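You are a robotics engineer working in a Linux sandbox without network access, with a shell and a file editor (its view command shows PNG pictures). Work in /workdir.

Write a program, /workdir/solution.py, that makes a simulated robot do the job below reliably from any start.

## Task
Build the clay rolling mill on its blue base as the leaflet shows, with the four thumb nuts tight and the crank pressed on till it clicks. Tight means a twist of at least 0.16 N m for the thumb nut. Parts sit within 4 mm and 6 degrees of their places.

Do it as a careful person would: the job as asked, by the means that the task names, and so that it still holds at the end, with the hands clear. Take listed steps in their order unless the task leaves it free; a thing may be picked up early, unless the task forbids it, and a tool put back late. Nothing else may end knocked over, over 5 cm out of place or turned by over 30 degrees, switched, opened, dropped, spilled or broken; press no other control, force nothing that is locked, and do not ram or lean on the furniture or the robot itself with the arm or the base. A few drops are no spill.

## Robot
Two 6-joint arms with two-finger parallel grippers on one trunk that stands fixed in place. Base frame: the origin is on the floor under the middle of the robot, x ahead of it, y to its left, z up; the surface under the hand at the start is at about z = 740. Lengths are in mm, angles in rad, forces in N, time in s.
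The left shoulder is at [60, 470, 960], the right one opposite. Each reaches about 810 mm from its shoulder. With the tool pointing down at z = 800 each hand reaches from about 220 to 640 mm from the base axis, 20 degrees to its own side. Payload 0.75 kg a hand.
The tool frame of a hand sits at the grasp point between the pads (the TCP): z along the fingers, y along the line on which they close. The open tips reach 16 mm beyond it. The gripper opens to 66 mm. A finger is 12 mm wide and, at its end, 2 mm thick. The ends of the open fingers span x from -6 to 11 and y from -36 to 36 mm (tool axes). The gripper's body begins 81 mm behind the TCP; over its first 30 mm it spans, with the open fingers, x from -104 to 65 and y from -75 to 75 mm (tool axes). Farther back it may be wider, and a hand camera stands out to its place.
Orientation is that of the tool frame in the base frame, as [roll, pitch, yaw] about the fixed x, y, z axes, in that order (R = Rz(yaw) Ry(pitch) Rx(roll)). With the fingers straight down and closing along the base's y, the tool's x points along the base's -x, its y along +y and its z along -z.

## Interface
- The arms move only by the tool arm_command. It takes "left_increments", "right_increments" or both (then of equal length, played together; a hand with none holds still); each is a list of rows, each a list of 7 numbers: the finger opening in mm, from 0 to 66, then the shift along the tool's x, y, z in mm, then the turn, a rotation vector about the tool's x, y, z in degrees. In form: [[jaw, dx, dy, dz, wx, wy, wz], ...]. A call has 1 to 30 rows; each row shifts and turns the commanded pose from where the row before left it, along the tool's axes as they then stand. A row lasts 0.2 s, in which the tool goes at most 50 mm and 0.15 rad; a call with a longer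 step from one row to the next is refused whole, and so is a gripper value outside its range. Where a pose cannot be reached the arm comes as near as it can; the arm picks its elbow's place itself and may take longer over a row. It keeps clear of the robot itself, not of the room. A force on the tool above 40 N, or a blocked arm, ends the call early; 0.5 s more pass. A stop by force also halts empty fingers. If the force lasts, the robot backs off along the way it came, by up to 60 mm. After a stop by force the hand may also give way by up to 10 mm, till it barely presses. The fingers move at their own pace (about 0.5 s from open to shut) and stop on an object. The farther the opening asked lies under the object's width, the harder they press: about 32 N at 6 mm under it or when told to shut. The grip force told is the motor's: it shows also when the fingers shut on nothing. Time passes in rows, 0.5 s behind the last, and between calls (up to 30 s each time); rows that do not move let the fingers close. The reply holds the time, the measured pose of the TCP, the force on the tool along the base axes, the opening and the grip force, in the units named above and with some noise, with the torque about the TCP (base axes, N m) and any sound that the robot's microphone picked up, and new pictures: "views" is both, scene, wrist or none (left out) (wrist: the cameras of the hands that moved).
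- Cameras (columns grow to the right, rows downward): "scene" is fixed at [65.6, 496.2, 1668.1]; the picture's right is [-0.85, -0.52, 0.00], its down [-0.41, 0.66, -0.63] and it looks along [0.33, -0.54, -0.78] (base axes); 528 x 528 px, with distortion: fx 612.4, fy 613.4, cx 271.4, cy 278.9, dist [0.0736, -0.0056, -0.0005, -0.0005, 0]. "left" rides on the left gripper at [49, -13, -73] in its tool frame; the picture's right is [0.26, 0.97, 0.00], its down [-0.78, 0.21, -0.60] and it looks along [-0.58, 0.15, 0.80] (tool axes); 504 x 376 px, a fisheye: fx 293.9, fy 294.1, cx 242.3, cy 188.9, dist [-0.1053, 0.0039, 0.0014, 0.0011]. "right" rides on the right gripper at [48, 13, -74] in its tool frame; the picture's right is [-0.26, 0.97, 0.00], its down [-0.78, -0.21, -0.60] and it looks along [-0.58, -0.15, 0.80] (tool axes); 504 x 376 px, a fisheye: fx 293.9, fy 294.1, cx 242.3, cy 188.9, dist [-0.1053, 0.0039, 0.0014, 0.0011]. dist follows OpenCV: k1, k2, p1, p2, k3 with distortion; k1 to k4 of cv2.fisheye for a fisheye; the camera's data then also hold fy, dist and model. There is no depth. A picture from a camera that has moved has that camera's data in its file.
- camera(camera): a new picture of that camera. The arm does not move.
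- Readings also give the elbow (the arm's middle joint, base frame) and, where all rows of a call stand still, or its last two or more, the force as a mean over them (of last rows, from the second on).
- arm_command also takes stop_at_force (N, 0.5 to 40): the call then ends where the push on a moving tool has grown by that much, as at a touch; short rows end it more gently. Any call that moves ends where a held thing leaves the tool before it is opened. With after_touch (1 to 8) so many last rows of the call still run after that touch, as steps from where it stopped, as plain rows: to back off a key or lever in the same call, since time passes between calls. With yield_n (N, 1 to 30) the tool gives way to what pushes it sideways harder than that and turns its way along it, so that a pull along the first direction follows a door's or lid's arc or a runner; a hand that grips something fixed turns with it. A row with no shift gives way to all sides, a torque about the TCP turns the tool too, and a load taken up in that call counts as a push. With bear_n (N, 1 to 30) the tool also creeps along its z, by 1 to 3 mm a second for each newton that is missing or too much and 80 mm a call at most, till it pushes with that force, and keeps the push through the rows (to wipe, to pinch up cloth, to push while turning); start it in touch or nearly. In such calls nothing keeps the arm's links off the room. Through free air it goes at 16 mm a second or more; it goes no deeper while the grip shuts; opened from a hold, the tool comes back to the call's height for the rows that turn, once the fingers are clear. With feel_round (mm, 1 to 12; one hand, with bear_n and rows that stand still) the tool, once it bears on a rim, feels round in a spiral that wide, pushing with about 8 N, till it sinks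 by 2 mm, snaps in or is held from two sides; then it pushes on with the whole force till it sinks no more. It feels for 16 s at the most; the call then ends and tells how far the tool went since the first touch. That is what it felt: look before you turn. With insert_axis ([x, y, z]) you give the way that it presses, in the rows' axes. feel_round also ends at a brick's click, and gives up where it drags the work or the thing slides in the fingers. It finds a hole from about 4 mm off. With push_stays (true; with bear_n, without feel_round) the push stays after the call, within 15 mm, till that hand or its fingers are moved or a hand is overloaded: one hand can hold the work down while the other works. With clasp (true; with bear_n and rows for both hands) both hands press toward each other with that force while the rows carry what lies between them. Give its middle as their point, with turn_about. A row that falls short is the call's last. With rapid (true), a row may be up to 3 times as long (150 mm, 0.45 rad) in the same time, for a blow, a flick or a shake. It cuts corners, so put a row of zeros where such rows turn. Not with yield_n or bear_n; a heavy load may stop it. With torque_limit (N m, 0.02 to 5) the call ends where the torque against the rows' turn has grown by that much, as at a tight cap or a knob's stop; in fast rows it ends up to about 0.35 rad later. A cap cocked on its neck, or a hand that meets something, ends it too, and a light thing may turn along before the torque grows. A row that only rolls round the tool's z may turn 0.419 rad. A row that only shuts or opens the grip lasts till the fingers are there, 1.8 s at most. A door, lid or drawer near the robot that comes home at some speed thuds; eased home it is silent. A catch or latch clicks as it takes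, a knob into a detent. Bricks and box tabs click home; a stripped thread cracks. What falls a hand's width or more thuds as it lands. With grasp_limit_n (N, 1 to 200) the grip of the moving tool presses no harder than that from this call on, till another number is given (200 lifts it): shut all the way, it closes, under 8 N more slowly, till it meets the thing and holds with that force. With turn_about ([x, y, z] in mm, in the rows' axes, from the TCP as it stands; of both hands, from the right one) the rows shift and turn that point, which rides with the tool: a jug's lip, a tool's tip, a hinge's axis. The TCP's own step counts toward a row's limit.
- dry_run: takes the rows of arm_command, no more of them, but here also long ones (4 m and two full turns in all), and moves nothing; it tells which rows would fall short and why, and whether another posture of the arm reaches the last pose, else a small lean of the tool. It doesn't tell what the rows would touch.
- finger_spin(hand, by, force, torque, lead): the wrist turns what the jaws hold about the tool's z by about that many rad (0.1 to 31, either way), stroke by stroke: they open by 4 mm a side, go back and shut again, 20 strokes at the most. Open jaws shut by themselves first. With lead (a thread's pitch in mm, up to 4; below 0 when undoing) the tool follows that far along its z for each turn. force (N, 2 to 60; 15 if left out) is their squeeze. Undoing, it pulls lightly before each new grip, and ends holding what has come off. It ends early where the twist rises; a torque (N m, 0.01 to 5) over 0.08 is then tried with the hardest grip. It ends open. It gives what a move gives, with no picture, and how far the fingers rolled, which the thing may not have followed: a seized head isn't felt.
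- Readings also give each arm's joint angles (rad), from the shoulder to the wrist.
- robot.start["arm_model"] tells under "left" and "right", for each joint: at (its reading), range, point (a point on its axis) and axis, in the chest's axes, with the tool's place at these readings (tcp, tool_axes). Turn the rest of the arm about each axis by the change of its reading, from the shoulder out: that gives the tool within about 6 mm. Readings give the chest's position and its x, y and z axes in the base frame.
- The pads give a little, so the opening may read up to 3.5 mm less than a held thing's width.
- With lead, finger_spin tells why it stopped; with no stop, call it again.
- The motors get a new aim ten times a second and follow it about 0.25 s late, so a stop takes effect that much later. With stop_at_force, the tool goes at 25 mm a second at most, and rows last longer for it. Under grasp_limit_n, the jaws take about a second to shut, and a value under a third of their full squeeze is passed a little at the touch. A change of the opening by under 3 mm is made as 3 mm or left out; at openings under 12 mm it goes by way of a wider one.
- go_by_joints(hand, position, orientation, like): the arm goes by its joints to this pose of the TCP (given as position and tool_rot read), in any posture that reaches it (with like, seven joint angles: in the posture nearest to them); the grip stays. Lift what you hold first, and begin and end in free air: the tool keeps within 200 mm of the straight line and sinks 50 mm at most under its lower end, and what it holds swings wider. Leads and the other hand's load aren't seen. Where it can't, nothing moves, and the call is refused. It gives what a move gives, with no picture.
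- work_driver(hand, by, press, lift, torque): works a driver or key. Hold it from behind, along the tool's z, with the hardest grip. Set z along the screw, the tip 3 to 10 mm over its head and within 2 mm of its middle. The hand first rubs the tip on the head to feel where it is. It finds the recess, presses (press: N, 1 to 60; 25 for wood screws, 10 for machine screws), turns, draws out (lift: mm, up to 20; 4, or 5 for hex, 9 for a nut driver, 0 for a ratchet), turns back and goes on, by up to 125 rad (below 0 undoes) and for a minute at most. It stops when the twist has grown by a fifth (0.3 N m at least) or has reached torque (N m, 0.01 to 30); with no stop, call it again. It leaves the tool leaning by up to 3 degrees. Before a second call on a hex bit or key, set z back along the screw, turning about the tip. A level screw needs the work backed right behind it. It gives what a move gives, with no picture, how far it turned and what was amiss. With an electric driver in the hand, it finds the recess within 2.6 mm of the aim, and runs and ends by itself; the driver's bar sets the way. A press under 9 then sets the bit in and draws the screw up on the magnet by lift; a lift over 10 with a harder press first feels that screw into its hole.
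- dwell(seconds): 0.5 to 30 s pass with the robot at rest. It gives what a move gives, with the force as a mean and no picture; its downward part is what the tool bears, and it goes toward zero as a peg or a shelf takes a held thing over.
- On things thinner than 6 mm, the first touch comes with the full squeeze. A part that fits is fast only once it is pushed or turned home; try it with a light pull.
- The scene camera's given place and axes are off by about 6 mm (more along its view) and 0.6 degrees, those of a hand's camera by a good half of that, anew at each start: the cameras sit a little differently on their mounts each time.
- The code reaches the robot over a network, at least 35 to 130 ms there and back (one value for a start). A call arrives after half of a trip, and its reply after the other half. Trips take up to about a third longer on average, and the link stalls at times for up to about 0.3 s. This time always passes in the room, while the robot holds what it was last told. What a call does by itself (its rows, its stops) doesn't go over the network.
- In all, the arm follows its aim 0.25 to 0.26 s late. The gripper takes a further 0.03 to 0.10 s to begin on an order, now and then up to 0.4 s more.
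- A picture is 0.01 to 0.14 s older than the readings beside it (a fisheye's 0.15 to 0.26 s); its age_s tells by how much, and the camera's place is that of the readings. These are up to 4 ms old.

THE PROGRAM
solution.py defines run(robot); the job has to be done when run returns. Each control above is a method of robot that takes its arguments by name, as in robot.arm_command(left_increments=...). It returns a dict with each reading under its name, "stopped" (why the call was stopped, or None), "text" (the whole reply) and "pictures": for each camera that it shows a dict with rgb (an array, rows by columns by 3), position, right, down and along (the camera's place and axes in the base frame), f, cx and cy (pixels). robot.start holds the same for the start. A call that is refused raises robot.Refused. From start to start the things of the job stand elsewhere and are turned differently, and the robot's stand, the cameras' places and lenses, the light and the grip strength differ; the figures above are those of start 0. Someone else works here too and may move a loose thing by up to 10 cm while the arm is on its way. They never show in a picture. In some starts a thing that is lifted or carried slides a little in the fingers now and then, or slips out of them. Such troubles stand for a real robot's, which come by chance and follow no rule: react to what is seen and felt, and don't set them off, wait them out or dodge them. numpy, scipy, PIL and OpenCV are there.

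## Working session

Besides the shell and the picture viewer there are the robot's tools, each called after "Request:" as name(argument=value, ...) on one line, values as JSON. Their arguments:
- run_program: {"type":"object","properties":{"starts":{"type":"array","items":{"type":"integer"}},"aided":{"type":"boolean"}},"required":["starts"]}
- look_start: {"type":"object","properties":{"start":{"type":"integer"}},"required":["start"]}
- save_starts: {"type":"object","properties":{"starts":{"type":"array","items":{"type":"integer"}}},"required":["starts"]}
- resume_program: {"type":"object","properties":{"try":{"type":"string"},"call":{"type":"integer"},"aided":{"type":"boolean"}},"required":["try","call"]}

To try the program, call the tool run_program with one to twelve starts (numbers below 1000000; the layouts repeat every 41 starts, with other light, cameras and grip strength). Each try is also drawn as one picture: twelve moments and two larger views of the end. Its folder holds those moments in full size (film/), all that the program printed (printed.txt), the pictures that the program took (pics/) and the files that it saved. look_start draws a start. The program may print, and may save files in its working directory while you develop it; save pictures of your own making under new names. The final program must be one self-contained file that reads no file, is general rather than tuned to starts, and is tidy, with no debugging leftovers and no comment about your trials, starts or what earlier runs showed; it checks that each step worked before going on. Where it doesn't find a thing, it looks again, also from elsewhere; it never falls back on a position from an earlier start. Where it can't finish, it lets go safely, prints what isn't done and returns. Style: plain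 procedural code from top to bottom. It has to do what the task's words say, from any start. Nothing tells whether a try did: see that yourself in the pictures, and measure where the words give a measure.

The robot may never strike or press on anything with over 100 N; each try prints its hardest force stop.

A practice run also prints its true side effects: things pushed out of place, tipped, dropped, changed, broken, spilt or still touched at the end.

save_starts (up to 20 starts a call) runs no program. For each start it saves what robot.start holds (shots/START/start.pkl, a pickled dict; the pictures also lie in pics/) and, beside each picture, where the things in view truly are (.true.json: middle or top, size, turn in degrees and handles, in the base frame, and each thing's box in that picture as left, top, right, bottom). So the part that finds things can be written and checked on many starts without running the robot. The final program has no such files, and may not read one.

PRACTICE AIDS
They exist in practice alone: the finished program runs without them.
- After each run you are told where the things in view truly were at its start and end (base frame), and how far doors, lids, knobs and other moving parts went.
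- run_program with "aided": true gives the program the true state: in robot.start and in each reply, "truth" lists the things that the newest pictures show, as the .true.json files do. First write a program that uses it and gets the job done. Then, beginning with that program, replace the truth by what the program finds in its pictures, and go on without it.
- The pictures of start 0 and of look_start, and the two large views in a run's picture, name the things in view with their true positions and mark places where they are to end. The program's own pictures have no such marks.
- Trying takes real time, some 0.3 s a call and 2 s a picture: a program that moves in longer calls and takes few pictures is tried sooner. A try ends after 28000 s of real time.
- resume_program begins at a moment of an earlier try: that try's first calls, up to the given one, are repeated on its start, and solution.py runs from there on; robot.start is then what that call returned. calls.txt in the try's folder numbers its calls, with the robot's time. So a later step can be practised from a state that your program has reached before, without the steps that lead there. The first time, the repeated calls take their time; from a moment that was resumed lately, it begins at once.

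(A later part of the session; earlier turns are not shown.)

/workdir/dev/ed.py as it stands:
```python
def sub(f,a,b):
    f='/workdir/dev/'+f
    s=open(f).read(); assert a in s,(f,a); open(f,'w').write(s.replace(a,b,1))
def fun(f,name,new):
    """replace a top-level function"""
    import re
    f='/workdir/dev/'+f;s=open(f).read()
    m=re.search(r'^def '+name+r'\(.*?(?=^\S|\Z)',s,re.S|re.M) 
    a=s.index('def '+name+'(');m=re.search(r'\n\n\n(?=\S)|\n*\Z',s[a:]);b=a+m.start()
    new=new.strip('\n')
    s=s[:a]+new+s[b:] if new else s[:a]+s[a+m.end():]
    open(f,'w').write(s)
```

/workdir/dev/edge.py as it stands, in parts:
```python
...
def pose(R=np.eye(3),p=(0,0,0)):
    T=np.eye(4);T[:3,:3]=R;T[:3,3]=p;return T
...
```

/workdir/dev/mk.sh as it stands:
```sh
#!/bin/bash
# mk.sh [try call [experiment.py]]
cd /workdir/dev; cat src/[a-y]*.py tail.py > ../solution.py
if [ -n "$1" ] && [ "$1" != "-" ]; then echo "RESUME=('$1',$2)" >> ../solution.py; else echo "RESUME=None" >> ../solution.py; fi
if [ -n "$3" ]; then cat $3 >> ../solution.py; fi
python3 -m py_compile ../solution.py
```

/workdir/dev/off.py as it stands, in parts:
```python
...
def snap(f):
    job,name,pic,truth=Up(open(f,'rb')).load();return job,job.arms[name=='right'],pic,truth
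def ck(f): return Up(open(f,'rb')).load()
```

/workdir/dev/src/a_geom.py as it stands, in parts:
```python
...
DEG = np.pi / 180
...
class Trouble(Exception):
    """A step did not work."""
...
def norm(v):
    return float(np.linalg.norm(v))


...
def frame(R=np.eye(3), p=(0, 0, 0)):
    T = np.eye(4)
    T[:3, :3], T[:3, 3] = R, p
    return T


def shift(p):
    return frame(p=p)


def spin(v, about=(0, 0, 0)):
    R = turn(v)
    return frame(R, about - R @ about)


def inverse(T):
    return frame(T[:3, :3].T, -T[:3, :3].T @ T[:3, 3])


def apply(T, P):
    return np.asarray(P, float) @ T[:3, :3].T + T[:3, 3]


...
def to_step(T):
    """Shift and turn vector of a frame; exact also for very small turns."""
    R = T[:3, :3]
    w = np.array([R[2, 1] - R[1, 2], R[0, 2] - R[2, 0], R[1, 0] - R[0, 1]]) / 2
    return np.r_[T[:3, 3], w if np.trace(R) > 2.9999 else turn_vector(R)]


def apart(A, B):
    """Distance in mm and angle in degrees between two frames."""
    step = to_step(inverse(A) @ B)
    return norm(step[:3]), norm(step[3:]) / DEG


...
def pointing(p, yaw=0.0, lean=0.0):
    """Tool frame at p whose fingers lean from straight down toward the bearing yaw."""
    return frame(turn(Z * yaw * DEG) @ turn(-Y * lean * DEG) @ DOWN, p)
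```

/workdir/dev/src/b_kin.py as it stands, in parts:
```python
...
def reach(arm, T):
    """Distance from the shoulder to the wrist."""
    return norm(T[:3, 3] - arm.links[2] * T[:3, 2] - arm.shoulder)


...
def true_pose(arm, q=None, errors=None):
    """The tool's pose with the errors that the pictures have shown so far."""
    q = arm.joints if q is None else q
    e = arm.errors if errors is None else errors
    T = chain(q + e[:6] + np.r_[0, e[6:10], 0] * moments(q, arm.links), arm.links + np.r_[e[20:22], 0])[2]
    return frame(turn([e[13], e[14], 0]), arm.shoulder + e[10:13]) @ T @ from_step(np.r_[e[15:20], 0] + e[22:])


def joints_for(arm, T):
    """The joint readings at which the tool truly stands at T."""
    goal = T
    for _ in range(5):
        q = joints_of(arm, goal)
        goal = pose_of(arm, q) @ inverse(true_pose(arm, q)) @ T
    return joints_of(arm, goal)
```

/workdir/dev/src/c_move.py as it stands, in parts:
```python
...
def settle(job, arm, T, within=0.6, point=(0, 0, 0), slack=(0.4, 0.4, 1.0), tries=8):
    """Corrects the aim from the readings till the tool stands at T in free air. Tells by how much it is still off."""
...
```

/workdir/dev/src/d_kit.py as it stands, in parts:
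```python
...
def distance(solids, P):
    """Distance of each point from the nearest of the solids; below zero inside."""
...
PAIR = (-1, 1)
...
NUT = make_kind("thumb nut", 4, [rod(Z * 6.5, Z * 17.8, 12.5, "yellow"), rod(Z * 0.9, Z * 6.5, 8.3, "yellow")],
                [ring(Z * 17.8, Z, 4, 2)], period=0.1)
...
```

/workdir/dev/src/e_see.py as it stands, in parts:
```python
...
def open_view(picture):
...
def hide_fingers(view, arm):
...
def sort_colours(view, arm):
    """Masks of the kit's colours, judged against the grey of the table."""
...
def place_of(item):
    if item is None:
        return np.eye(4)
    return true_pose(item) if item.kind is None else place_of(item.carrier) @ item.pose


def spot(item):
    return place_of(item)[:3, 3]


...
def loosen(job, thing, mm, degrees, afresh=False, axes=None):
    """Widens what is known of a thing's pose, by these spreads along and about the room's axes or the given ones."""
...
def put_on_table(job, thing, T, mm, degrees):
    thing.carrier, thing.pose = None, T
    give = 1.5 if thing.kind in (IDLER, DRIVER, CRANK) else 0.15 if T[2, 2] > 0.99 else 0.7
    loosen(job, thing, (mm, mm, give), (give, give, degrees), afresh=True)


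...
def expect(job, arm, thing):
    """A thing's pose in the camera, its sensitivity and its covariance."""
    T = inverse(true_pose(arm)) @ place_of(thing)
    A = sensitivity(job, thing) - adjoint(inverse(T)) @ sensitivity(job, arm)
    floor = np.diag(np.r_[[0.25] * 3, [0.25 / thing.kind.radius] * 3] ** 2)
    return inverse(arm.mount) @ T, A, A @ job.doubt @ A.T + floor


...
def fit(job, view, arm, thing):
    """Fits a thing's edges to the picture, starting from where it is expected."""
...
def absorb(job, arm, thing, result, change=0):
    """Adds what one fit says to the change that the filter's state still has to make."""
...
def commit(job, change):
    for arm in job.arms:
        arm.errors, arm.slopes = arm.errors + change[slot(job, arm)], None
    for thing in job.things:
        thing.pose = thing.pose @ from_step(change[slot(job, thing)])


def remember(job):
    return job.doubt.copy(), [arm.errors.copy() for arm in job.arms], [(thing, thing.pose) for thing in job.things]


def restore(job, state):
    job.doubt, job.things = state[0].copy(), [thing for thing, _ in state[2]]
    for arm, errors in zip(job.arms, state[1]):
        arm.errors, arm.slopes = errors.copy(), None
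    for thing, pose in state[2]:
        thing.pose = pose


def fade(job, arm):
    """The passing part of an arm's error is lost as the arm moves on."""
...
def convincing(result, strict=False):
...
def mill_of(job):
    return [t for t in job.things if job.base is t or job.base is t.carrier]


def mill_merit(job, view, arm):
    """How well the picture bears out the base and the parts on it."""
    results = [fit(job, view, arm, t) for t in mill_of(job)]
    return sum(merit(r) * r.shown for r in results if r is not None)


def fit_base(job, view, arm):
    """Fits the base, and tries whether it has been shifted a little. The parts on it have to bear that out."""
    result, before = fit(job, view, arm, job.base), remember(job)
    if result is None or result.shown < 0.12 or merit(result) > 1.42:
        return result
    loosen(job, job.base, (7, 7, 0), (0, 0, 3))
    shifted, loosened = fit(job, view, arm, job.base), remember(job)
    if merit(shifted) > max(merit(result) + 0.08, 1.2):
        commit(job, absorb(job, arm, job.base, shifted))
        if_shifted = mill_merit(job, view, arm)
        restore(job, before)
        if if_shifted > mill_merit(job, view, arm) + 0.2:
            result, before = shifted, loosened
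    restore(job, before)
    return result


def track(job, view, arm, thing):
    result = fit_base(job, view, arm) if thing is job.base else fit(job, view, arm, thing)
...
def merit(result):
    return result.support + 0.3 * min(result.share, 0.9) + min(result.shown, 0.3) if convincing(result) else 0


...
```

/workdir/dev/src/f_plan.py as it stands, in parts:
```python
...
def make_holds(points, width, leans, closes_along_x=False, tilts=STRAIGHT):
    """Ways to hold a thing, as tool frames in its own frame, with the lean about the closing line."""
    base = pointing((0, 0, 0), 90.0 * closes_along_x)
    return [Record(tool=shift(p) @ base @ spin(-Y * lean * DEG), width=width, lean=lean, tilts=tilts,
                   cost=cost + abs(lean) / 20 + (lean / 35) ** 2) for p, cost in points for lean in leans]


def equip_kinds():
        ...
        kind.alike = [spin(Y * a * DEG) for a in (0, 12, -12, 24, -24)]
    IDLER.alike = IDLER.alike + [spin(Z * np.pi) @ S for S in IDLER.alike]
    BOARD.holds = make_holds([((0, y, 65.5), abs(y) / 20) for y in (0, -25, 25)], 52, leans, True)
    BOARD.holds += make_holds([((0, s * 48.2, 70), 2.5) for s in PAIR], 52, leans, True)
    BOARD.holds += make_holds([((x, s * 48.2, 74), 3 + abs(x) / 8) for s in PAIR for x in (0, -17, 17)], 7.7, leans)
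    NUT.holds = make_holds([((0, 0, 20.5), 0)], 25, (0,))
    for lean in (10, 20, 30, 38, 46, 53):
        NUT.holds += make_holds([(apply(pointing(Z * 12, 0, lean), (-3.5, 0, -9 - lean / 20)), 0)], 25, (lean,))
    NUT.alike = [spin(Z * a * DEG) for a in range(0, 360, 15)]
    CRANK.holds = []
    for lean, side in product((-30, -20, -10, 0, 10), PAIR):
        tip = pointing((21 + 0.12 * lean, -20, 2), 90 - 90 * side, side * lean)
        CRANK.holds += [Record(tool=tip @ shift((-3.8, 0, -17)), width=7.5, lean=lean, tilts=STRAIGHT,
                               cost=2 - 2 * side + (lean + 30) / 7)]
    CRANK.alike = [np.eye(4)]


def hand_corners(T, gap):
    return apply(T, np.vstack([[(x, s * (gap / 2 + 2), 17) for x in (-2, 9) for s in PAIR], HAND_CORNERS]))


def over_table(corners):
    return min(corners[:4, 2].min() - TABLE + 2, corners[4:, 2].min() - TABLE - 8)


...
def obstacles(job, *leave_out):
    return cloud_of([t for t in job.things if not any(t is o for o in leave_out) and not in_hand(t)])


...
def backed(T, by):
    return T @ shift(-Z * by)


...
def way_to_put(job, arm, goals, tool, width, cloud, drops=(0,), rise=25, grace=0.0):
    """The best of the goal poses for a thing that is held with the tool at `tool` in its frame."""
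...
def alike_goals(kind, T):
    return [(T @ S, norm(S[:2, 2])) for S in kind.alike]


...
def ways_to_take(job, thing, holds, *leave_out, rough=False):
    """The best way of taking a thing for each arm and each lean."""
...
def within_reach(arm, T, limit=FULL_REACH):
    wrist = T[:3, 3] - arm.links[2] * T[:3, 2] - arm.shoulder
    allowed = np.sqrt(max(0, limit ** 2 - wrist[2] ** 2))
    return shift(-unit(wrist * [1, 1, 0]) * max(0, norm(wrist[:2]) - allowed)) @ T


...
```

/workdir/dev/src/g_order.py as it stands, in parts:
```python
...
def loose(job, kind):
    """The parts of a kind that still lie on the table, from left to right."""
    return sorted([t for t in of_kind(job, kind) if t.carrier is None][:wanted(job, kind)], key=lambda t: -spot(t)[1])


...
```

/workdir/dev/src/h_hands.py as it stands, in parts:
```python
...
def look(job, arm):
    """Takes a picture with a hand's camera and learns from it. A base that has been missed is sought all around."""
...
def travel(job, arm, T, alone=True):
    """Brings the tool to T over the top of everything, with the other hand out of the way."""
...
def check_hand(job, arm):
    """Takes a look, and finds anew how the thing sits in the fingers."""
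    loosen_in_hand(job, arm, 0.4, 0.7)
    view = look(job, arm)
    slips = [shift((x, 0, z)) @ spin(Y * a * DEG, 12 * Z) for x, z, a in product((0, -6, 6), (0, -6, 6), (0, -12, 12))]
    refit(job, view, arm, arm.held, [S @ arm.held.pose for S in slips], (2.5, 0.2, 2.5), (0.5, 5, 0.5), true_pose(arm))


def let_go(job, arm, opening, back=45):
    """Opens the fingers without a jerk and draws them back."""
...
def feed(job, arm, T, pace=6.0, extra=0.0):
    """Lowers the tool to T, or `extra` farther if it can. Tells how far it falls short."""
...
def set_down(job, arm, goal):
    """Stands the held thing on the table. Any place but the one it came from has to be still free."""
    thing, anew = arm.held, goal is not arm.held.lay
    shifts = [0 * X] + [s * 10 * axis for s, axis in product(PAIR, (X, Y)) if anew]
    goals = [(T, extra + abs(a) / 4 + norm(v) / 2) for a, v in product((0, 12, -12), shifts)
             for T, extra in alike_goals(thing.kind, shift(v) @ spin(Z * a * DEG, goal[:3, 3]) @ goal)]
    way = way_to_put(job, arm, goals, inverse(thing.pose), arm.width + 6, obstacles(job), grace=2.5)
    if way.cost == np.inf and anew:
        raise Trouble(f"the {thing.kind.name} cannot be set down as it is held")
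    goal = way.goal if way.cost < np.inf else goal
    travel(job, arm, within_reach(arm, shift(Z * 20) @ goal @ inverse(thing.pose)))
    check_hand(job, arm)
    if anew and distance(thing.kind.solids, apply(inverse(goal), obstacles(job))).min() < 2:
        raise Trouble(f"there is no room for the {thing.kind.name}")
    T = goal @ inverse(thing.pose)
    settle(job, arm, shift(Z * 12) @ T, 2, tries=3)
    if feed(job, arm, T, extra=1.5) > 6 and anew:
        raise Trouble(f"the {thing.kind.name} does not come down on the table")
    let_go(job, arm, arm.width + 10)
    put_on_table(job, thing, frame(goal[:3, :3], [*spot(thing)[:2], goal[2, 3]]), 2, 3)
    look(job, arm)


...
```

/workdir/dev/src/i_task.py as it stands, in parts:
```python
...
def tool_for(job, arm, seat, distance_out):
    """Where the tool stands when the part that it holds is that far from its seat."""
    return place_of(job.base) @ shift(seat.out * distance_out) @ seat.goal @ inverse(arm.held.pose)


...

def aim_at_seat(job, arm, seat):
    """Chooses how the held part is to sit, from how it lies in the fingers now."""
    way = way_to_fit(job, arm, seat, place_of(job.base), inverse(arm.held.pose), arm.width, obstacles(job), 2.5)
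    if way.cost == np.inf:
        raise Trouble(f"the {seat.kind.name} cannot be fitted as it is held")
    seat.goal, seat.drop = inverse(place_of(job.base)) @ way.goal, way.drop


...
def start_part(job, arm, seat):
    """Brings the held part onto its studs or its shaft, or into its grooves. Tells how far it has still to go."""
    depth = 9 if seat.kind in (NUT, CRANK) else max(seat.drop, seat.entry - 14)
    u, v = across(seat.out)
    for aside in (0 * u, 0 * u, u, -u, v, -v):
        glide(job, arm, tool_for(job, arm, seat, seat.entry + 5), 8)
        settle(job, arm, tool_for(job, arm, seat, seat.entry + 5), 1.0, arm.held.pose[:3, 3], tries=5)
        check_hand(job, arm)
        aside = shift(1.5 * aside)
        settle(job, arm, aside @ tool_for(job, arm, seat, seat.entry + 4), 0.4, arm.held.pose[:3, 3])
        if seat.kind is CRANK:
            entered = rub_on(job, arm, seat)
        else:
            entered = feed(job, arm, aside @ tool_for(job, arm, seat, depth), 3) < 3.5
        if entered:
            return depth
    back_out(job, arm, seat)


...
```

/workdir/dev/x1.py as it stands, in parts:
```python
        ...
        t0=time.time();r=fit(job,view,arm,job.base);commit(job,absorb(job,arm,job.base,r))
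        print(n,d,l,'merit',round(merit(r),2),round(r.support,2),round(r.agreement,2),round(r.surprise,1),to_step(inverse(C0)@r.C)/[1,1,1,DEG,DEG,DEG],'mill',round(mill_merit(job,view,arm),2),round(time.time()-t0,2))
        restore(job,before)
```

```bash
cd /workdir/dev && export OMP_NUM_THREADS=1 && cat > jb.py <<'E'
exec(open('/workdir/dev/off.py').read())
def prep(job,arm,pic):
    fade(job,arm);job.looks+=1;view=open_view(pic);view.known,view.fits=np.zeros_like(view.free),[];hide_fingers(view,arm);sort_colours(view,arm);return view
def stats(job,view,arm):
    rs=[(t,fit(job,view,arm,t)) for t in mill_of(job)]
    return [(t.kind.name,merit(r),r.shown,r.agreement,r.support,r.share,r.surprise,r.range) for t,r in rs if r is not None]
out=[]
for d in sys.argv[2:]:
    for f in sorted(glob.glob(d+'/s0*.pkl')+glob.glob(d+'/s1*.pkl')):
        job,arm,pic,tr=snap(f)
        view=prep(job,arm,pic);r0=fit(job,view,arm,job.base)
        if r0 is None or r0.shown<0.12 or merit(r0)>1.42 and r0.agreement>0.8: continue
        before=remember(job);C0=expect(job,arm,job.base)[0];H=[('none',np.zeros(6),(merit(r0),r0.agreement),stats(job,view,arm))]
        for dd,l in [((0,0,0),7)]+[((x,y,0),3) for x,y in((0,6),(0,-6),(6,0),(-6,0))]:
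            job.base.pose=shift(dd)@job.base.pose;loosen(job,job.base,(l,l,0),(0,0,l/2.3))
            r=fit(job,view,arm,job.base)
            if convincing(r):
                commit(job,absorb(job,arm,job.base,r));H.append((dd,to_step(inverse(C0)@r.C)/[1,1,1,DEG,DEG,DEG],(merit(r),r.agreement),stats(job,view,arm)))
            restore(job,before)
        out.append((f,r0.shown,r0.range,H))
pickle.dump(out,open(sys.argv[1],'wb'))
E
(python3 jb.py /tmp/jb1.pkl ../runs/054_start* ../runs/052_start4[1-4] > /tmp/jb1.log 2>&1 &) ; time python3 jb.py /tmp/jb2.pkl ../runs/053_start* ../runs/052_start4[5-8]; sleep 20; cat /tmp/jb1.log; ls -la /tmp/jb?.pkl
```

```text
-rw-r--r-- 1 agent agent 2016155 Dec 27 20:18 /tmp/jb1.pkl
-rw-r--r-- 1 agent agent 2423909 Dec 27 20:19 /tmp/jb2.pkl
real	5m55.901s
user	5m49.634s
sys	0m1.538s
```

```bash
cd /workdir/dev && cat > jb2.py <<'E'
import pickle,numpy as np
np.set_printoptions(suppress=True,precision=1,linewidth=170)
D=pickle.load(open('/tmp/jb1.pkl','rb'))+pickle.load(open('/tmp/jb2.pkl','rb'));print(len(D))
mm=lambda st:sum(s[1]*s[2] for s in st)
ag=lambda st:sum((s[1]>0)*s[3]*s[2]*(3 if s[0]=='base' else 1) for s in st)
rows=[]
for f,shown,rng,H in D:
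    if len(H)<2: continue
    b=max(H[1:],key=lambda h:ag(h[3]));n=H[0]
    if ag(b[3])-ag(n[3])>0.08: rows.append((ag(b[3])-ag(n[3]),f[8:19]+' '+f[-8:-4],shown,rng,n,b))
print(len(rows))
for g,f,shown,rng,n,b in sorted(rows,key=lambda r:-r[0])[:70]:
    print(f,f'sh{shown:.2f} r{rng:.0f} n{len(n[3])-1} ag {ag(n[3]):.2f}>{ag(b[3]):.2f} mm {mm(n[3]):.2f}>{mm(b[3]):.2f} base {n[2][0]:.2f}/{n[2][1]:.2f}>{b[2][0]:.2f}/{b[2][1]:.2f}',b[1][[0,1,5]],'W' if b[0]==(0,0,0) else '')
E
python3 jb2.py
```

```text
1145
137
053_start54 0798 sh0.19 r209 n11 ag 2.62>6.37 mm 3.86>9.33 base 1.18/0.81>1.22/0.78 [-4.1 -0.3 -0.1] 
053_start57 1118 sh0.40 r223 n6 ag 0.37>3.29 mm 0.66>4.31 base 0.00/0.42>1.44/0.90 [ 4.2  4.2 -3.3] W
054_start67 0284 sh0.61 r156 n3 ag 0.00>2.73 mm 0.00>2.63 base 0.00/0.38>1.42/0.85 [-1.8  0.  -5.6] 
053_start58 0669 sh0.38 r215 n7 ag 1.09>3.78 mm 1.14>4.63 base 1.07/0.65>1.34/0.74 [-0.2 13.6  0.2] 
053_start54 0762 sh0.20 r207 n6 ag 0.80>3.14 mm 1.12>4.30 base 1.09/0.64>1.34/0.92 [ 5.3  3.9 -3.4] 
052_start46 0138 sh0.73 r206 n0 ag 0.00>2.10 mm 0.00>1.10 base 0.00/0.80>1.51/0.96 [ 2.3 -3.2  1.5] W
054_start67 0287 sh0.63 r234 n3 ag 1.00>3.00 mm 1.77>3.11 base 0.00/0.89>1.52/0.90 [-2.5  0.2 -5.4] 
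053_start54 0764 sh0.18 r188 n7 ag 1.25>3.17 mm 1.78>4.32 base 1.00/0.62>1.31/0.88 [ 3.3  1.4 -2.6] 
052_start47 0624 sh0.40 r220 n7 ag 1.34>3.21 mm 1.44>4.03 base 1.20/0.68>1.50/0.93 [-0.6 -6.8  1.3] W
053_start56 0618 sh0.40 r239 n8 ag 3.57>5.31 mm 5.47>7.43 base 1.01/0.55>1.31/0.87 [-0.5  3.9  0.1] 
052_start46 0157 sh0.54 r206 n0 ag 0.00>1.55 mm 0.00>0.83 base 0.00/0.55>1.54/0.95 [-1.8  8.6  0.6] 
054_start71 0196 sh0.33 r117 n2 ag 0.00>1.42 mm 0.00>1.30 base 0.00/0.71>1.50/0.93 [-3.1  0.7 -2.2] 
054_start71 0299 sh0.25 r233 n1 ag 0.00>1.35 mm 0.00>1.49 base 0.00/0.44>1.49/0.77 [0.9 8.7 0.7] W
054_start67 0258 sh0.29 r99 n2 ag 0.00>1.24 mm 0.00>1.06 base 0.00/0.45>1.49/0.91 [-0.9  1.2 -5.6] 
054_start67 0271 sh0.23 r100 n2 ag 0.00>1.11 mm 0.00>1.03 base 0.00/0.29>1.39/0.91 [-0.9  1.5 -6.4] 
053_start54 0789 sh0.20 r204 n11 ag 2.36>3.43 mm 3.48>5.18 base 1.24/0.80>1.27/0.84 [-2.7  1.2 -0.6] 
054_start71 0318 sh0.33 r118 n2 ag 0.53>1.51 mm 0.87>1.35 base 0.00/0.71>1.50/0.96 [-2.9  1.2 -1.9] 
053_start58 0263 sh0.15 r134 n3 ag 0.59>1.52 mm 0.72>2.10 base 1.05/0.55>1.10/0.66 [-0.1  2.9  0.7] 
054_start71 0198 sh0.33 r103 n2 ag 0.69>1.57 mm 0.45>1.66 base 1.34/0.70>1.46/0.84 [-0.5  8.2  0.7] 
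054_start71 0211 sh0.33 r104 n2 ag 0.71>1.54 mm 0.47>1.58 base 1.43/0.71>1.47/0.90 [-0.2  8.1  0.6] 
053_start52 0623 sh0.30 r220 n6 ag 2.44>3.25 mm 3.39>4.21 base 1.38/0.81>1.35/0.81 [ 0.6 -2.9 -1. ] 
054_start71 0225 sh0.34 r103 n2 ag 0.73>1.53 mm 0.49>1.54 base 1.43/0.71>1.46/0.89 [-0.6  7.9  0.5] 
053_start59 0486 sh0.16 r201 n9 ag 3.21>3.86 mm 5.12>5.73 base 0.00/0.82>1.16/0.79 [ 0.5 -0.2  0.1] 
054_start64 0259 sh0.22 r338 n0 ag 0.00>0.62 mm 0.00>0.29 base 0.00/0.82>1.33/0.93 [ 1.2 -2.5  0.5] 
052_start42 0178 sh0.84 r220 n0 ag 1.77>2.38 mm 1.03>1.27 base 1.22/0.70>1.50/0.94 [-0.4  0.5  0.3] 
054_start72 0480 sh0.13 r197 n9 ag 2.86>3.43 mm 4.55>5.05 base 0.00/0.88>1.15/0.83 [-0.1  0.6 -0.4] 
054_start64 0252 sh0.21 r345 n0 ag 0.00>0.54 mm 0.00>0.23 base 0.00/0.81>1.06/0.83 [ 0.5 -2.1 -0.1] 
053_start55 0861 sh0.17 r199 n12 ag 5.51>6.04 mm 8.00>8.83 base 1.34/0.93>1.11/0.70 [-0.6 -0.7  0.5] 
053_start54 0608 sh0.22 r200 n1 ag 0.00>0.52 mm 0.00>0.25 base 0.00/0.74>1.25/0.84 [0.3 0.  0.3] 
054_start63 0410 sh0.13 r214 n6 ag 2.92>3.41 mm 4.25>5.08 base 1.22/0.87>1.23/0.88 [-1.7  0.6  0.3] 
054_start61 0720 sh0.18 r209 n11 ag 6.54>7.02 mm 9.89>10.63 base 1.29/0.89>1.09/0.73 [-0.4 -0.3  0.4] 
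054_start69 0190 sh0.25 r289 n1 ag 0.16>0.63 mm 0.28>0.56 base 0.00/0.65>1.13/0.66 [1.2 0.1 0.2] 
054_start71 0315 sh0.24 r201 n1 ag 0.22>0.66 mm 0.38>0.71 base 0.00/0.64>1.45/0.63 [ 1.7 -1.7  1.9] 
053_start58 0648 sh0.21 r167 n1 ag 0.15>0.60 mm 0.22>0.29 base 0.00/0.98>1.33/0.90 [ -0.  -15.3   0. ] W
052_start47 0112 sh0.15 r105 n0 ag 0.00>0.44 mm 0.00>0.19 base 0.00/1.00>1.27/1.00 [ 0.7 -0.2 -0.2] 
053_start52 0804 sh0.31 r201 n12 ag 6.62>7.05 mm 9.87>10.66 base 1.22/0.78>1.43/0.96 [ 3.3  0.4 -0.1] 
053_start52 0767 sh0.27 r203 n12 ag 7.02>7.44 mm 10.60>11.20 base 1.18/0.74>1.30/0.86 [ 0.2 -0.   0.7] 
052_start47 0442 sh0.15 r202 n8 ag 3.07>3.48 mm 4.75>5.37 base 1.28/0.81>1.21/0.79 [ 0.1  0.  -0.7] 
053_start52 0316 sh0.19 r326 n0 ag 0.00>0.40 mm 0.00>0.25 base 0.00/0.35>1.28/0.63 [ 6.1 -0.3  2.2] 
054_start71 0257 sh0.39 r104 n2 ag 0.98>1.38 mm 0.75>1.29 base 1.48/0.76>1.46/0.78 [-0.6  7.3  0.1] 
054_start65 0471 sh0.15 r197 n8 ag 3.18>3.58 mm 4.80>5.28 base 1.27/0.86>0.99/0.61 [-0.6 -0.3  0.2] 
053_start54 0868 sh0.19 r234 n0 ag 0.00>0.39 mm 0.00>0.20 base 0.00/0.48>1.12/0.70 [ 3.9  3.9 -0.4] 
054_start64 0134 sh0.82 r217 n0 ag 1.97>2.36 mm 1.13>1.23 base 1.38/0.80>1.50/0.95 [0.5 2.5 0.3] 
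053_start56 0256 sh0.44 r156 n2 ag 1.47>1.85 mm 1.28>1.88 base 1.41/0.82>1.42/0.83 [-2.1  4.3 -0. ] W
053_start58 0261 sh0.18 r140 n3 ag 1.39>1.78 mm 1.98>2.24 base 1.15/0.62>1.32/0.90 [-0.9  3.5 -0.5] 
053_start52 0434 sh0.13 r204 n6 ag 2.85>3.22 mm 4.26>4.75 base 1.23/0.87>1.13/0.86 [-0.8  0.  -0. ] 
053_start52 0365 sh0.12 r233 n2 ag 0.28>0.65 mm 0.45>0.61 base 0.00/0.90>1.24/0.94 [0.4 0.1 0.1] 
053_start50 0813 sh0.19 r204 n12 ag 6.36>6.73 mm 9.45>9.93 base 1.33/0.88>1.35/0.91 [-0.1 -0.5  0. ] 
054_start71 0275 sh0.46 r107 n1 ag 1.01>1.38 mm 0.67>1.00 base 1.45/0.73>1.41/0.85 [-0.3  7.5  0.6] 
053_start53 0448 sh0.13 r198 n8 ag 3.36>3.72 mm 4.99>5.59 base 1.20/0.82>1.20/0.79 [-0.8  0.5  0.4] 
054_start66 0610 sh0.14 r271 n1 ag 0.15>0.51 mm 0.21>0.34 base 0.00/0.89>1.04/0.91 [1.4 1.9 0.3] 
054_start71 0193 sh0.23 r203 n1 ag 0.22>0.57 mm 0.37>0.65 base 0.00/0.60>1.43/0.56 [ 2.8 -2.4  2.3] 
052_start47 0356 sh0.43 r243 n6 ag 4.62>4.98 mm 6.13>6.73 base 1.38/0.91>1.38/0.92 [-1.  -0.  -0.1] W
053_start53 0840 sh0.20 r208 n11 ag 7.10>7.44 mm 10.57>11.10 base 1.36/0.94>1.30/0.90 [-0.2 -0.2 -0. ] 
053_start53 0887 sh0.21 r203 n11 ag 6.54>6.88 mm 9.66>10.19 base 1.40/0.92>1.36/0.94 [-0.1  0.2 -0.3] 
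054_start67 0243 sh0.33 r104 n1 ag 0.85>1.18 mm 0.62>0.83 base 1.13/0.69>1.52/0.98 [ 0.5  0.9 -2.9] 
054_start70 0475 sh0.15 r200 n9 ag 3.33>3.65 mm 4.89>5.39 base 1.34/0.89>1.20/0.82 [-0.4 -0.2 -0. ] 
052_start47 0606 sh0.13 r271 n1 ag 0.18>0.49 mm 0.27>0.41 base 0.00/0.71>0.97/0.70 [ 0.6 -0.5  0.7] 
053_start55 0246 sh0.28 r135 n2 ag 0.65>0.97 mm 1.04>1.22 base 0.00/0.80>1.18/0.80 [-3.1  1.5  0.3] 
053_start52 0792 sh0.31 r205 n12 ag 7.09>7.40 mm 10.57>11.19 base 1.19/0.75>1.41/0.96 [ 2.6 -0.  -0. ] 
052_start42 0552 sh0.23 r204 n7 ag 2.82>3.13 mm 3.67>4.21 base 1.38/0.93>1.27/0.83 [-0.6  0.3 -0.4] 
052_start42 0538 sh0.15 r198 n9 ag 3.45>3.76 mm 5.19>5.59 base 1.24/0.83>1.23/0.81 [ 0.3  0.2 -0. ] 
053_start50 0801 sh0.19 r204 n12 ag 6.41>6.69 mm 9.49>9.82 base 1.31/0.91>1.31/0.90 [-0.  -0.3  0.1] 
053_start53 0455 sh0.12 r214 n4 ag 1.00>1.28 mm 1.20>1.75 base 1.34/0.93>1.30/0.86 [ 0.  -0.6 -0.2] 
052_start48 0882 sh0.17 r192 n11 ag 5.33>5.61 mm 7.93>8.35 base 1.36/0.94>1.26/0.82 [-0.1 -0.3 -0.3] 
052_start41 0831 sh0.22 r207 n6 ag 2.64>2.92 mm 3.69>4.01 base 1.41/0.94>1.40/0.96 [ 0.   1.  -0.2] W
052_start41 0838 sh0.20 r192 n5 ag 2.50>2.76 mm 3.47>3.87 base 1.39/0.91>1.41/0.94 [ 0.2  0.6 -0.4] 
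053_start60 0779 sh0.14 r200 n12 ag 5.79>6.06 mm 8.73>9.10 base 1.29/0.90>1.27/0.89 [ 0.  -0.2  0. ] 
054_start63 0289 sh0.13 r317 n1 ag 0.14>0.39 mm 0.22>0.39 base 0.00/0.57>1.37/0.65 [0.3 6.  0.7] 
054_start71 0239 sh0.36 r103 n2 ag 1.01>1.25 mm 0.90>1.30 base 1.43/0.73>1.44/0.70 [-0.5  5.9  0.6] 
```

```bash
cd /workdir/dev && python3 - <<'E'
from ed import *
A,B,C,D,E_,EF,F,G,H,I=['src/'+n+'.py' for n in 'a_geom b_kin c_move d_kit e_see ef_fallen f_plan g_order h_hands i_task'.split()]
fun(E_,'mill_merit','''def mill_merit(job, view, arm):
    """How well the picture bears out the base and the parts on it."""
    results = [(3 if t is job.base else 1, fit(job, view, arm, t)) for t in mill_of(job)]
    return sum(size * r.agreement * r.shown for size, r in results if convincing(r))
''')
fun(E_,'fit_base','''def fit_base(job, view, arm):
    """Fits the base, and tries whether it has been shifted a little. The parts on it have to bear that out."""
    result, before, expected = fit(job, view, arm, job.base), remember(job), job.base.pose
    if result is None or result.shown < 0.12 or merit(result) > 1.42 and result.agreement > 0.8:
        return result
    best = mill_merit(job, view, arm) + 0.45, result, before
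    for way, mm in (0 * X, 7), (X, 3), (-X, 3), (Y, 3), (-Y, 3):
        job.base.pose = shift(6 * way) @ expected
        loosen(job, job.base, (mm, mm, 0), (0, 0, mm / 2.3))
        shifted, loosened = fit(job, view, arm, job.base), remember(job)
        if convincing(shifted):
            commit(job, absorb(job, arm, job.base, shifted))
            score = mill_merit(job, view, arm) - apart(expected, job.base.pose)[0] / 50
            best = max(best, (score, shifted, loosened), key=lambda b: b[0])
        restore(job, before)
    restore(job, best[2])
    return best[1]
''')
sub(I,'''    aim_at_seat(job, arm, seat)
    depth = tuck_board''','''    aim_at_seat(job, arm, seat)
    if apart(true_pose(arm), tool_for(job, arm, seat, seat.entry + 22))[1] > 25:
        travel(job, arm, tool_for(job, arm, seat, seat.entry + 22))
    depth = tuck_board''')
E
cat > x2.py <<'E'
import re,glob,numpy as np
out=[]
for f in sorted(glob.glob('/workdir/runs/05[0-4]_start*/out.txt')):
    L=open(f).read().split('\n');inside=False
    for k,l in enumerate(L):
        if ' fit_part ' in l and 'CHECK' not in l: inside=l.split('seat:')[1][:6]
        if 'SEATED' in l or 'TROUBLE' in l or ' tighten ' in l or 'lower_part' in l or 'press_crank' in l: inside=False
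        if inside and ' settle [' in l and 'look' in L[k+1]:
            v=np.array(re.findall(r'\[([^\]]*)\]',l[7:])[0].split(),float);out.append((round(np.linalg.norm(v),1),f[14:25],l[1:5],inside))
print(len(out),np.percentile([o[0] for o in out],[50,90,99]));print([(float(o[0]),)+o[1:] for o in sorted(out)[::-1][:22]])
E
python3 x2.py
```

```text
515 [1.   1.9  4.59]
[(17.7, '054_start67', ' 270', 'idle r'), (14.1, '054_start67', ' 242', 'idle r'), (12.5, '054_start67', ' 228', 'idle r'), (10.9, '054_start67', ' 257', 'idle r'), (10.8, '054_start71', ' 274', 'idle r'), (4.8, '054_start64', ' 329', 'feed b'), (3.3, '052_start43', ' 304', 'feed b'), (2.7, '052_start42', ' 461', 'drive '), (2.6, '054_start71', ' 256', 'idle r'), (2.6, '054_start66', ' 166', 'bearin'), (2.5, '052_start44', ' 282', 'feed b'), (2.4, '054_start71', ' 320', 'idle r'), (2.4, '054_start61', ' 141', 'idle r'), (2.3, '054_start70', ' 892', 'thumb '), (2.2, '054_start69', ' 396', 'drive '), (2.2, '054_start68', ' 213', 'bearin'), (2.2, '053_start55', ' 401', 'drive '), (2.2, '052_start41', ' 472', 'spacer'), (2.1, '054_start69', ' 434', 'cap[ 0'), (2.1, '054_start67', ' 839', 'thumb '), (2.1, '054_start66', ' 240', 'idle r'), (2.1, '054_start65', ' 432', 'drive ')]
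```

```bash
cd /workdir/dev && python3 - <<'E'
from ed import *
A,B,C,D,E_,EF,F,G,H,I=['src/'+n+'.py' for n in 'a_geom b_kin c_move d_kit e_see ef_fallen f_plan g_order h_hands i_task'.split()]
sub(I,'''        settle(job, arm, tool_for(job, arm, seat, seat.entry + 5), 1.0, arm.held.pose[:3, 3], tries=5)
        check_hand''','''        if settle(job, arm, tool_for(job, arm, seat, seat.entry + 5), 1.0, arm.held.pose[:3, 3], tries=5) > 8:
            break
        check_hand''')
sub(F,'''    NUT.alike =''','''    for lean in (48, 50, 52, 54):
        NUT.holds += make_holds([(apply(pointing(Z * 14.5, 0, lean), (-3.5, 0, -15)), 4)], 25, (lean,))
    NUT.alike =''')
sub(H,'''    way = way_to_put(job, arm, goals, inverse(thing.pose), arm.width + 6, obstacles(job), grace=2.5)
    if way.cost == np.inf and anew:
        raise Trouble(f"the {thing.kind.name} cannot be set down as it is held")
    goal = way.goal if way.cost < np.inf else goal
    travel(job, arm, within_reach(arm, shift(Z * 20) @ goal @ inverse(thing.pose)))
''','''    for degrees in (6, -6, 0):
        tilt = spin(Y * degrees * DEG, thing.pose[:3, 3])
        way = way_to_put(job, arm, goals, inverse(tilt @ thing.pose), arm.width + 6, obstacles(job), grace=2.5)
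''')
E
sed -n '/^def set_down/,/^def move_part/p' src/h_hands.py
```

```text
def set_down(job, arm, goal):
    """Stands the held thing on the table. Any place but the one it came from has to be still free."""
    thing, anew = arm.held, goal is not arm.held.lay
    shifts = [0 * X] + [s * 10 * axis for s, axis in product(PAIR, (X, Y)) if anew]
    goals = [(T, extra + abs(a) / 4 + norm(v) / 2) for a, v in product((0, 12, -12), shifts)
             for T, extra in alike_goals(thing.kind, shift(v) @ spin(Z * a * DEG, goal[:3, 3]) @ goal)]
    for degrees in (6, -6, 0):
        tilt = spin(Y * degrees * DEG, thing.pose[:3, 3])
        way = way_to_put(job, arm, goals, inverse(tilt @ thing.pose), arm.width + 6, obstacles(job), grace=2.5)
    check_hand(job, arm)
    if anew and distance(thing.kind.solids, apply(inverse(goal), obstacles(job))).min() < 2:
        raise Trouble(f"there is no room for the {thing.kind.name}")
    T = goal @ inverse(thing.pose)
    settle(job, arm, shift(Z * 12) @ T, 2, tries=3)
    if feed(job, arm, T, extra=1.5) > 6 and anew:
        raise Trouble(f"the {thing.kind.name} does not come down on the table")
    let_go(job, arm, arm.width + 10)
    put_on_table(job, thing, frame(goal[:3, :3], [*spot(thing)[:2], goal[2, 3]]), 2, 3)
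    look(job, arm)


def move_part(job, way):
```

```bash
cd /workdir/dev && python3 - <<'E'
from ed import *
H='src/h_hands.py'
fun(H,'set_down','''def way_down(job, arm, goal):
    """Where, at or near the goal, the held thing can come to stand, and the small tilt with which it has to land."""
    thing, anew = arm.held, goal is not arm.held.lay
    shifts = [0 * X] + [s * 10 * axis for s, axis in product(PAIR, (X, Y)) if anew]
    goals = [(T, extra + abs(a) / 4 + norm(v) / 2) for a, v in product((0, 12, -12), shifts)
             for T, extra in alike_goals(thing.kind, shift(v) @ spin(Z * a * DEG, goal[:3, 3]) @ goal)]
    for degrees in (0, 6, -6):
        tilt = spin(Y * degrees * DEG, thing.pose[:3, 3])
        way = way_to_put(job, arm, goals, inverse(tilt @ thing.pose), arm.width + 6, obstacles(job), grace=2.5)
        if way.cost < np.inf:
            return way.goal, tilt
    if anew:
        raise Trouble(f"the {thing.kind.name} cannot be set down as it is held")
    return goal, np.eye(4)


def set_down(job, arm, goal):
    """Stands the held thing on the table. Any place but the one it came from has to be still free."""
    thing, anew = arm.held, goal is not arm.held.lay
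    goal, tilt = way_down(job, arm, goal)
    travel(job, arm, within_reach(arm, shift(Z * 20) @ goal @ inverse(tilt @ thing.pose)))
    check_hand(job, arm)
    if anew and distance(thing.kind.solids, apply(inverse(goal), obstacles(job))).min() < 2:
        raise Trouble(f"there is no room for the {thing.kind.name}")
    T = goal @ inverse(tilt @ thing.pose)
    settle(job, arm, shift(Z * 12) @ T, 2, tries=3)
    if feed(job, arm, T, extra=1.5) > 6 and anew:
        raise Trouble(f"the {thing.kind.name} does not come down on the table")
    let_go(job, arm, arm.width + 10)
    put_on_table(job, thing, frame(goal[:3, :3], [*spot(thing)[:2], goal[2, 3]]), 2, 3)
    look(job, arm)
''')
E
cat > x1.py <<'E'
exec(open('/workdir/dev/off.py').read())
job=ck('/workdir/runs/054_start68/ck_909.pkl')
t=loose(job,NUT)[0];T=place_of(t);cloud=obstacles(job)
for w in ways_to_take(job,t,NUT.holds): print(w.arm.name,w.hold.lean,w.cost,joints_for(w.arm,T@w.tool),joints_for(w.arm,backed(T@w.tool,65)),joints_for(w.arm,backed(T@w.tool,25)))
for arm in job.arms:
  for hold in NUT.holds[-4:]:
    k=np.argmin([reach(arm,T@S@hold.tool) for S in NUT.alike]);G=T@NUT.alike[k]@hold.tool;print(hold.lean,joints_for(arm,G).round(3),over_table(hand_corners(G,34)))
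E
python3 x1.py
```

```text
right 50 5.26528452225213 [0.68 1.39 0.6  0.   0.27 0.03] [ 0.68  1.1   1.04 -0.02  0.12  0.06] [ 0.68  1.26  0.8  -0.01  0.19  0.04]
48 [-0.71  1.41  0.53  0.18  0.34 -0.26] 11.055570154577367
50 [-0.71  1.4   0.58  0.23  0.27 -0.31] 10.982425845269063
52 [-0.71  1.38  0.63  0.3   0.2  -0.38] 9.494382338878381
54 [-0.71  1.38  0.67  0.43  0.14 -0.51] 5.8119878502125175
48 [0.68 1.4  0.55 0.01 0.34 0.03] 11.056547948292291
50 [0.68 1.39 0.6  0.   0.27 0.03] 10.98341190097608
52 [ 0.68  1.37  0.65 -0.01  0.2   0.04] 9.491281112936349
54 [ 0.68  1.37  0.69 -0.02  0.14  0.05] 5.808884749627168
```

```bash
cd /workdir/dev && sed -i 's/for lean in (48, 50, 52, 54):/for lean in (48, 50, 52):/' src/f_plan.py && ./mk.sh
```

```text
(no output)
```

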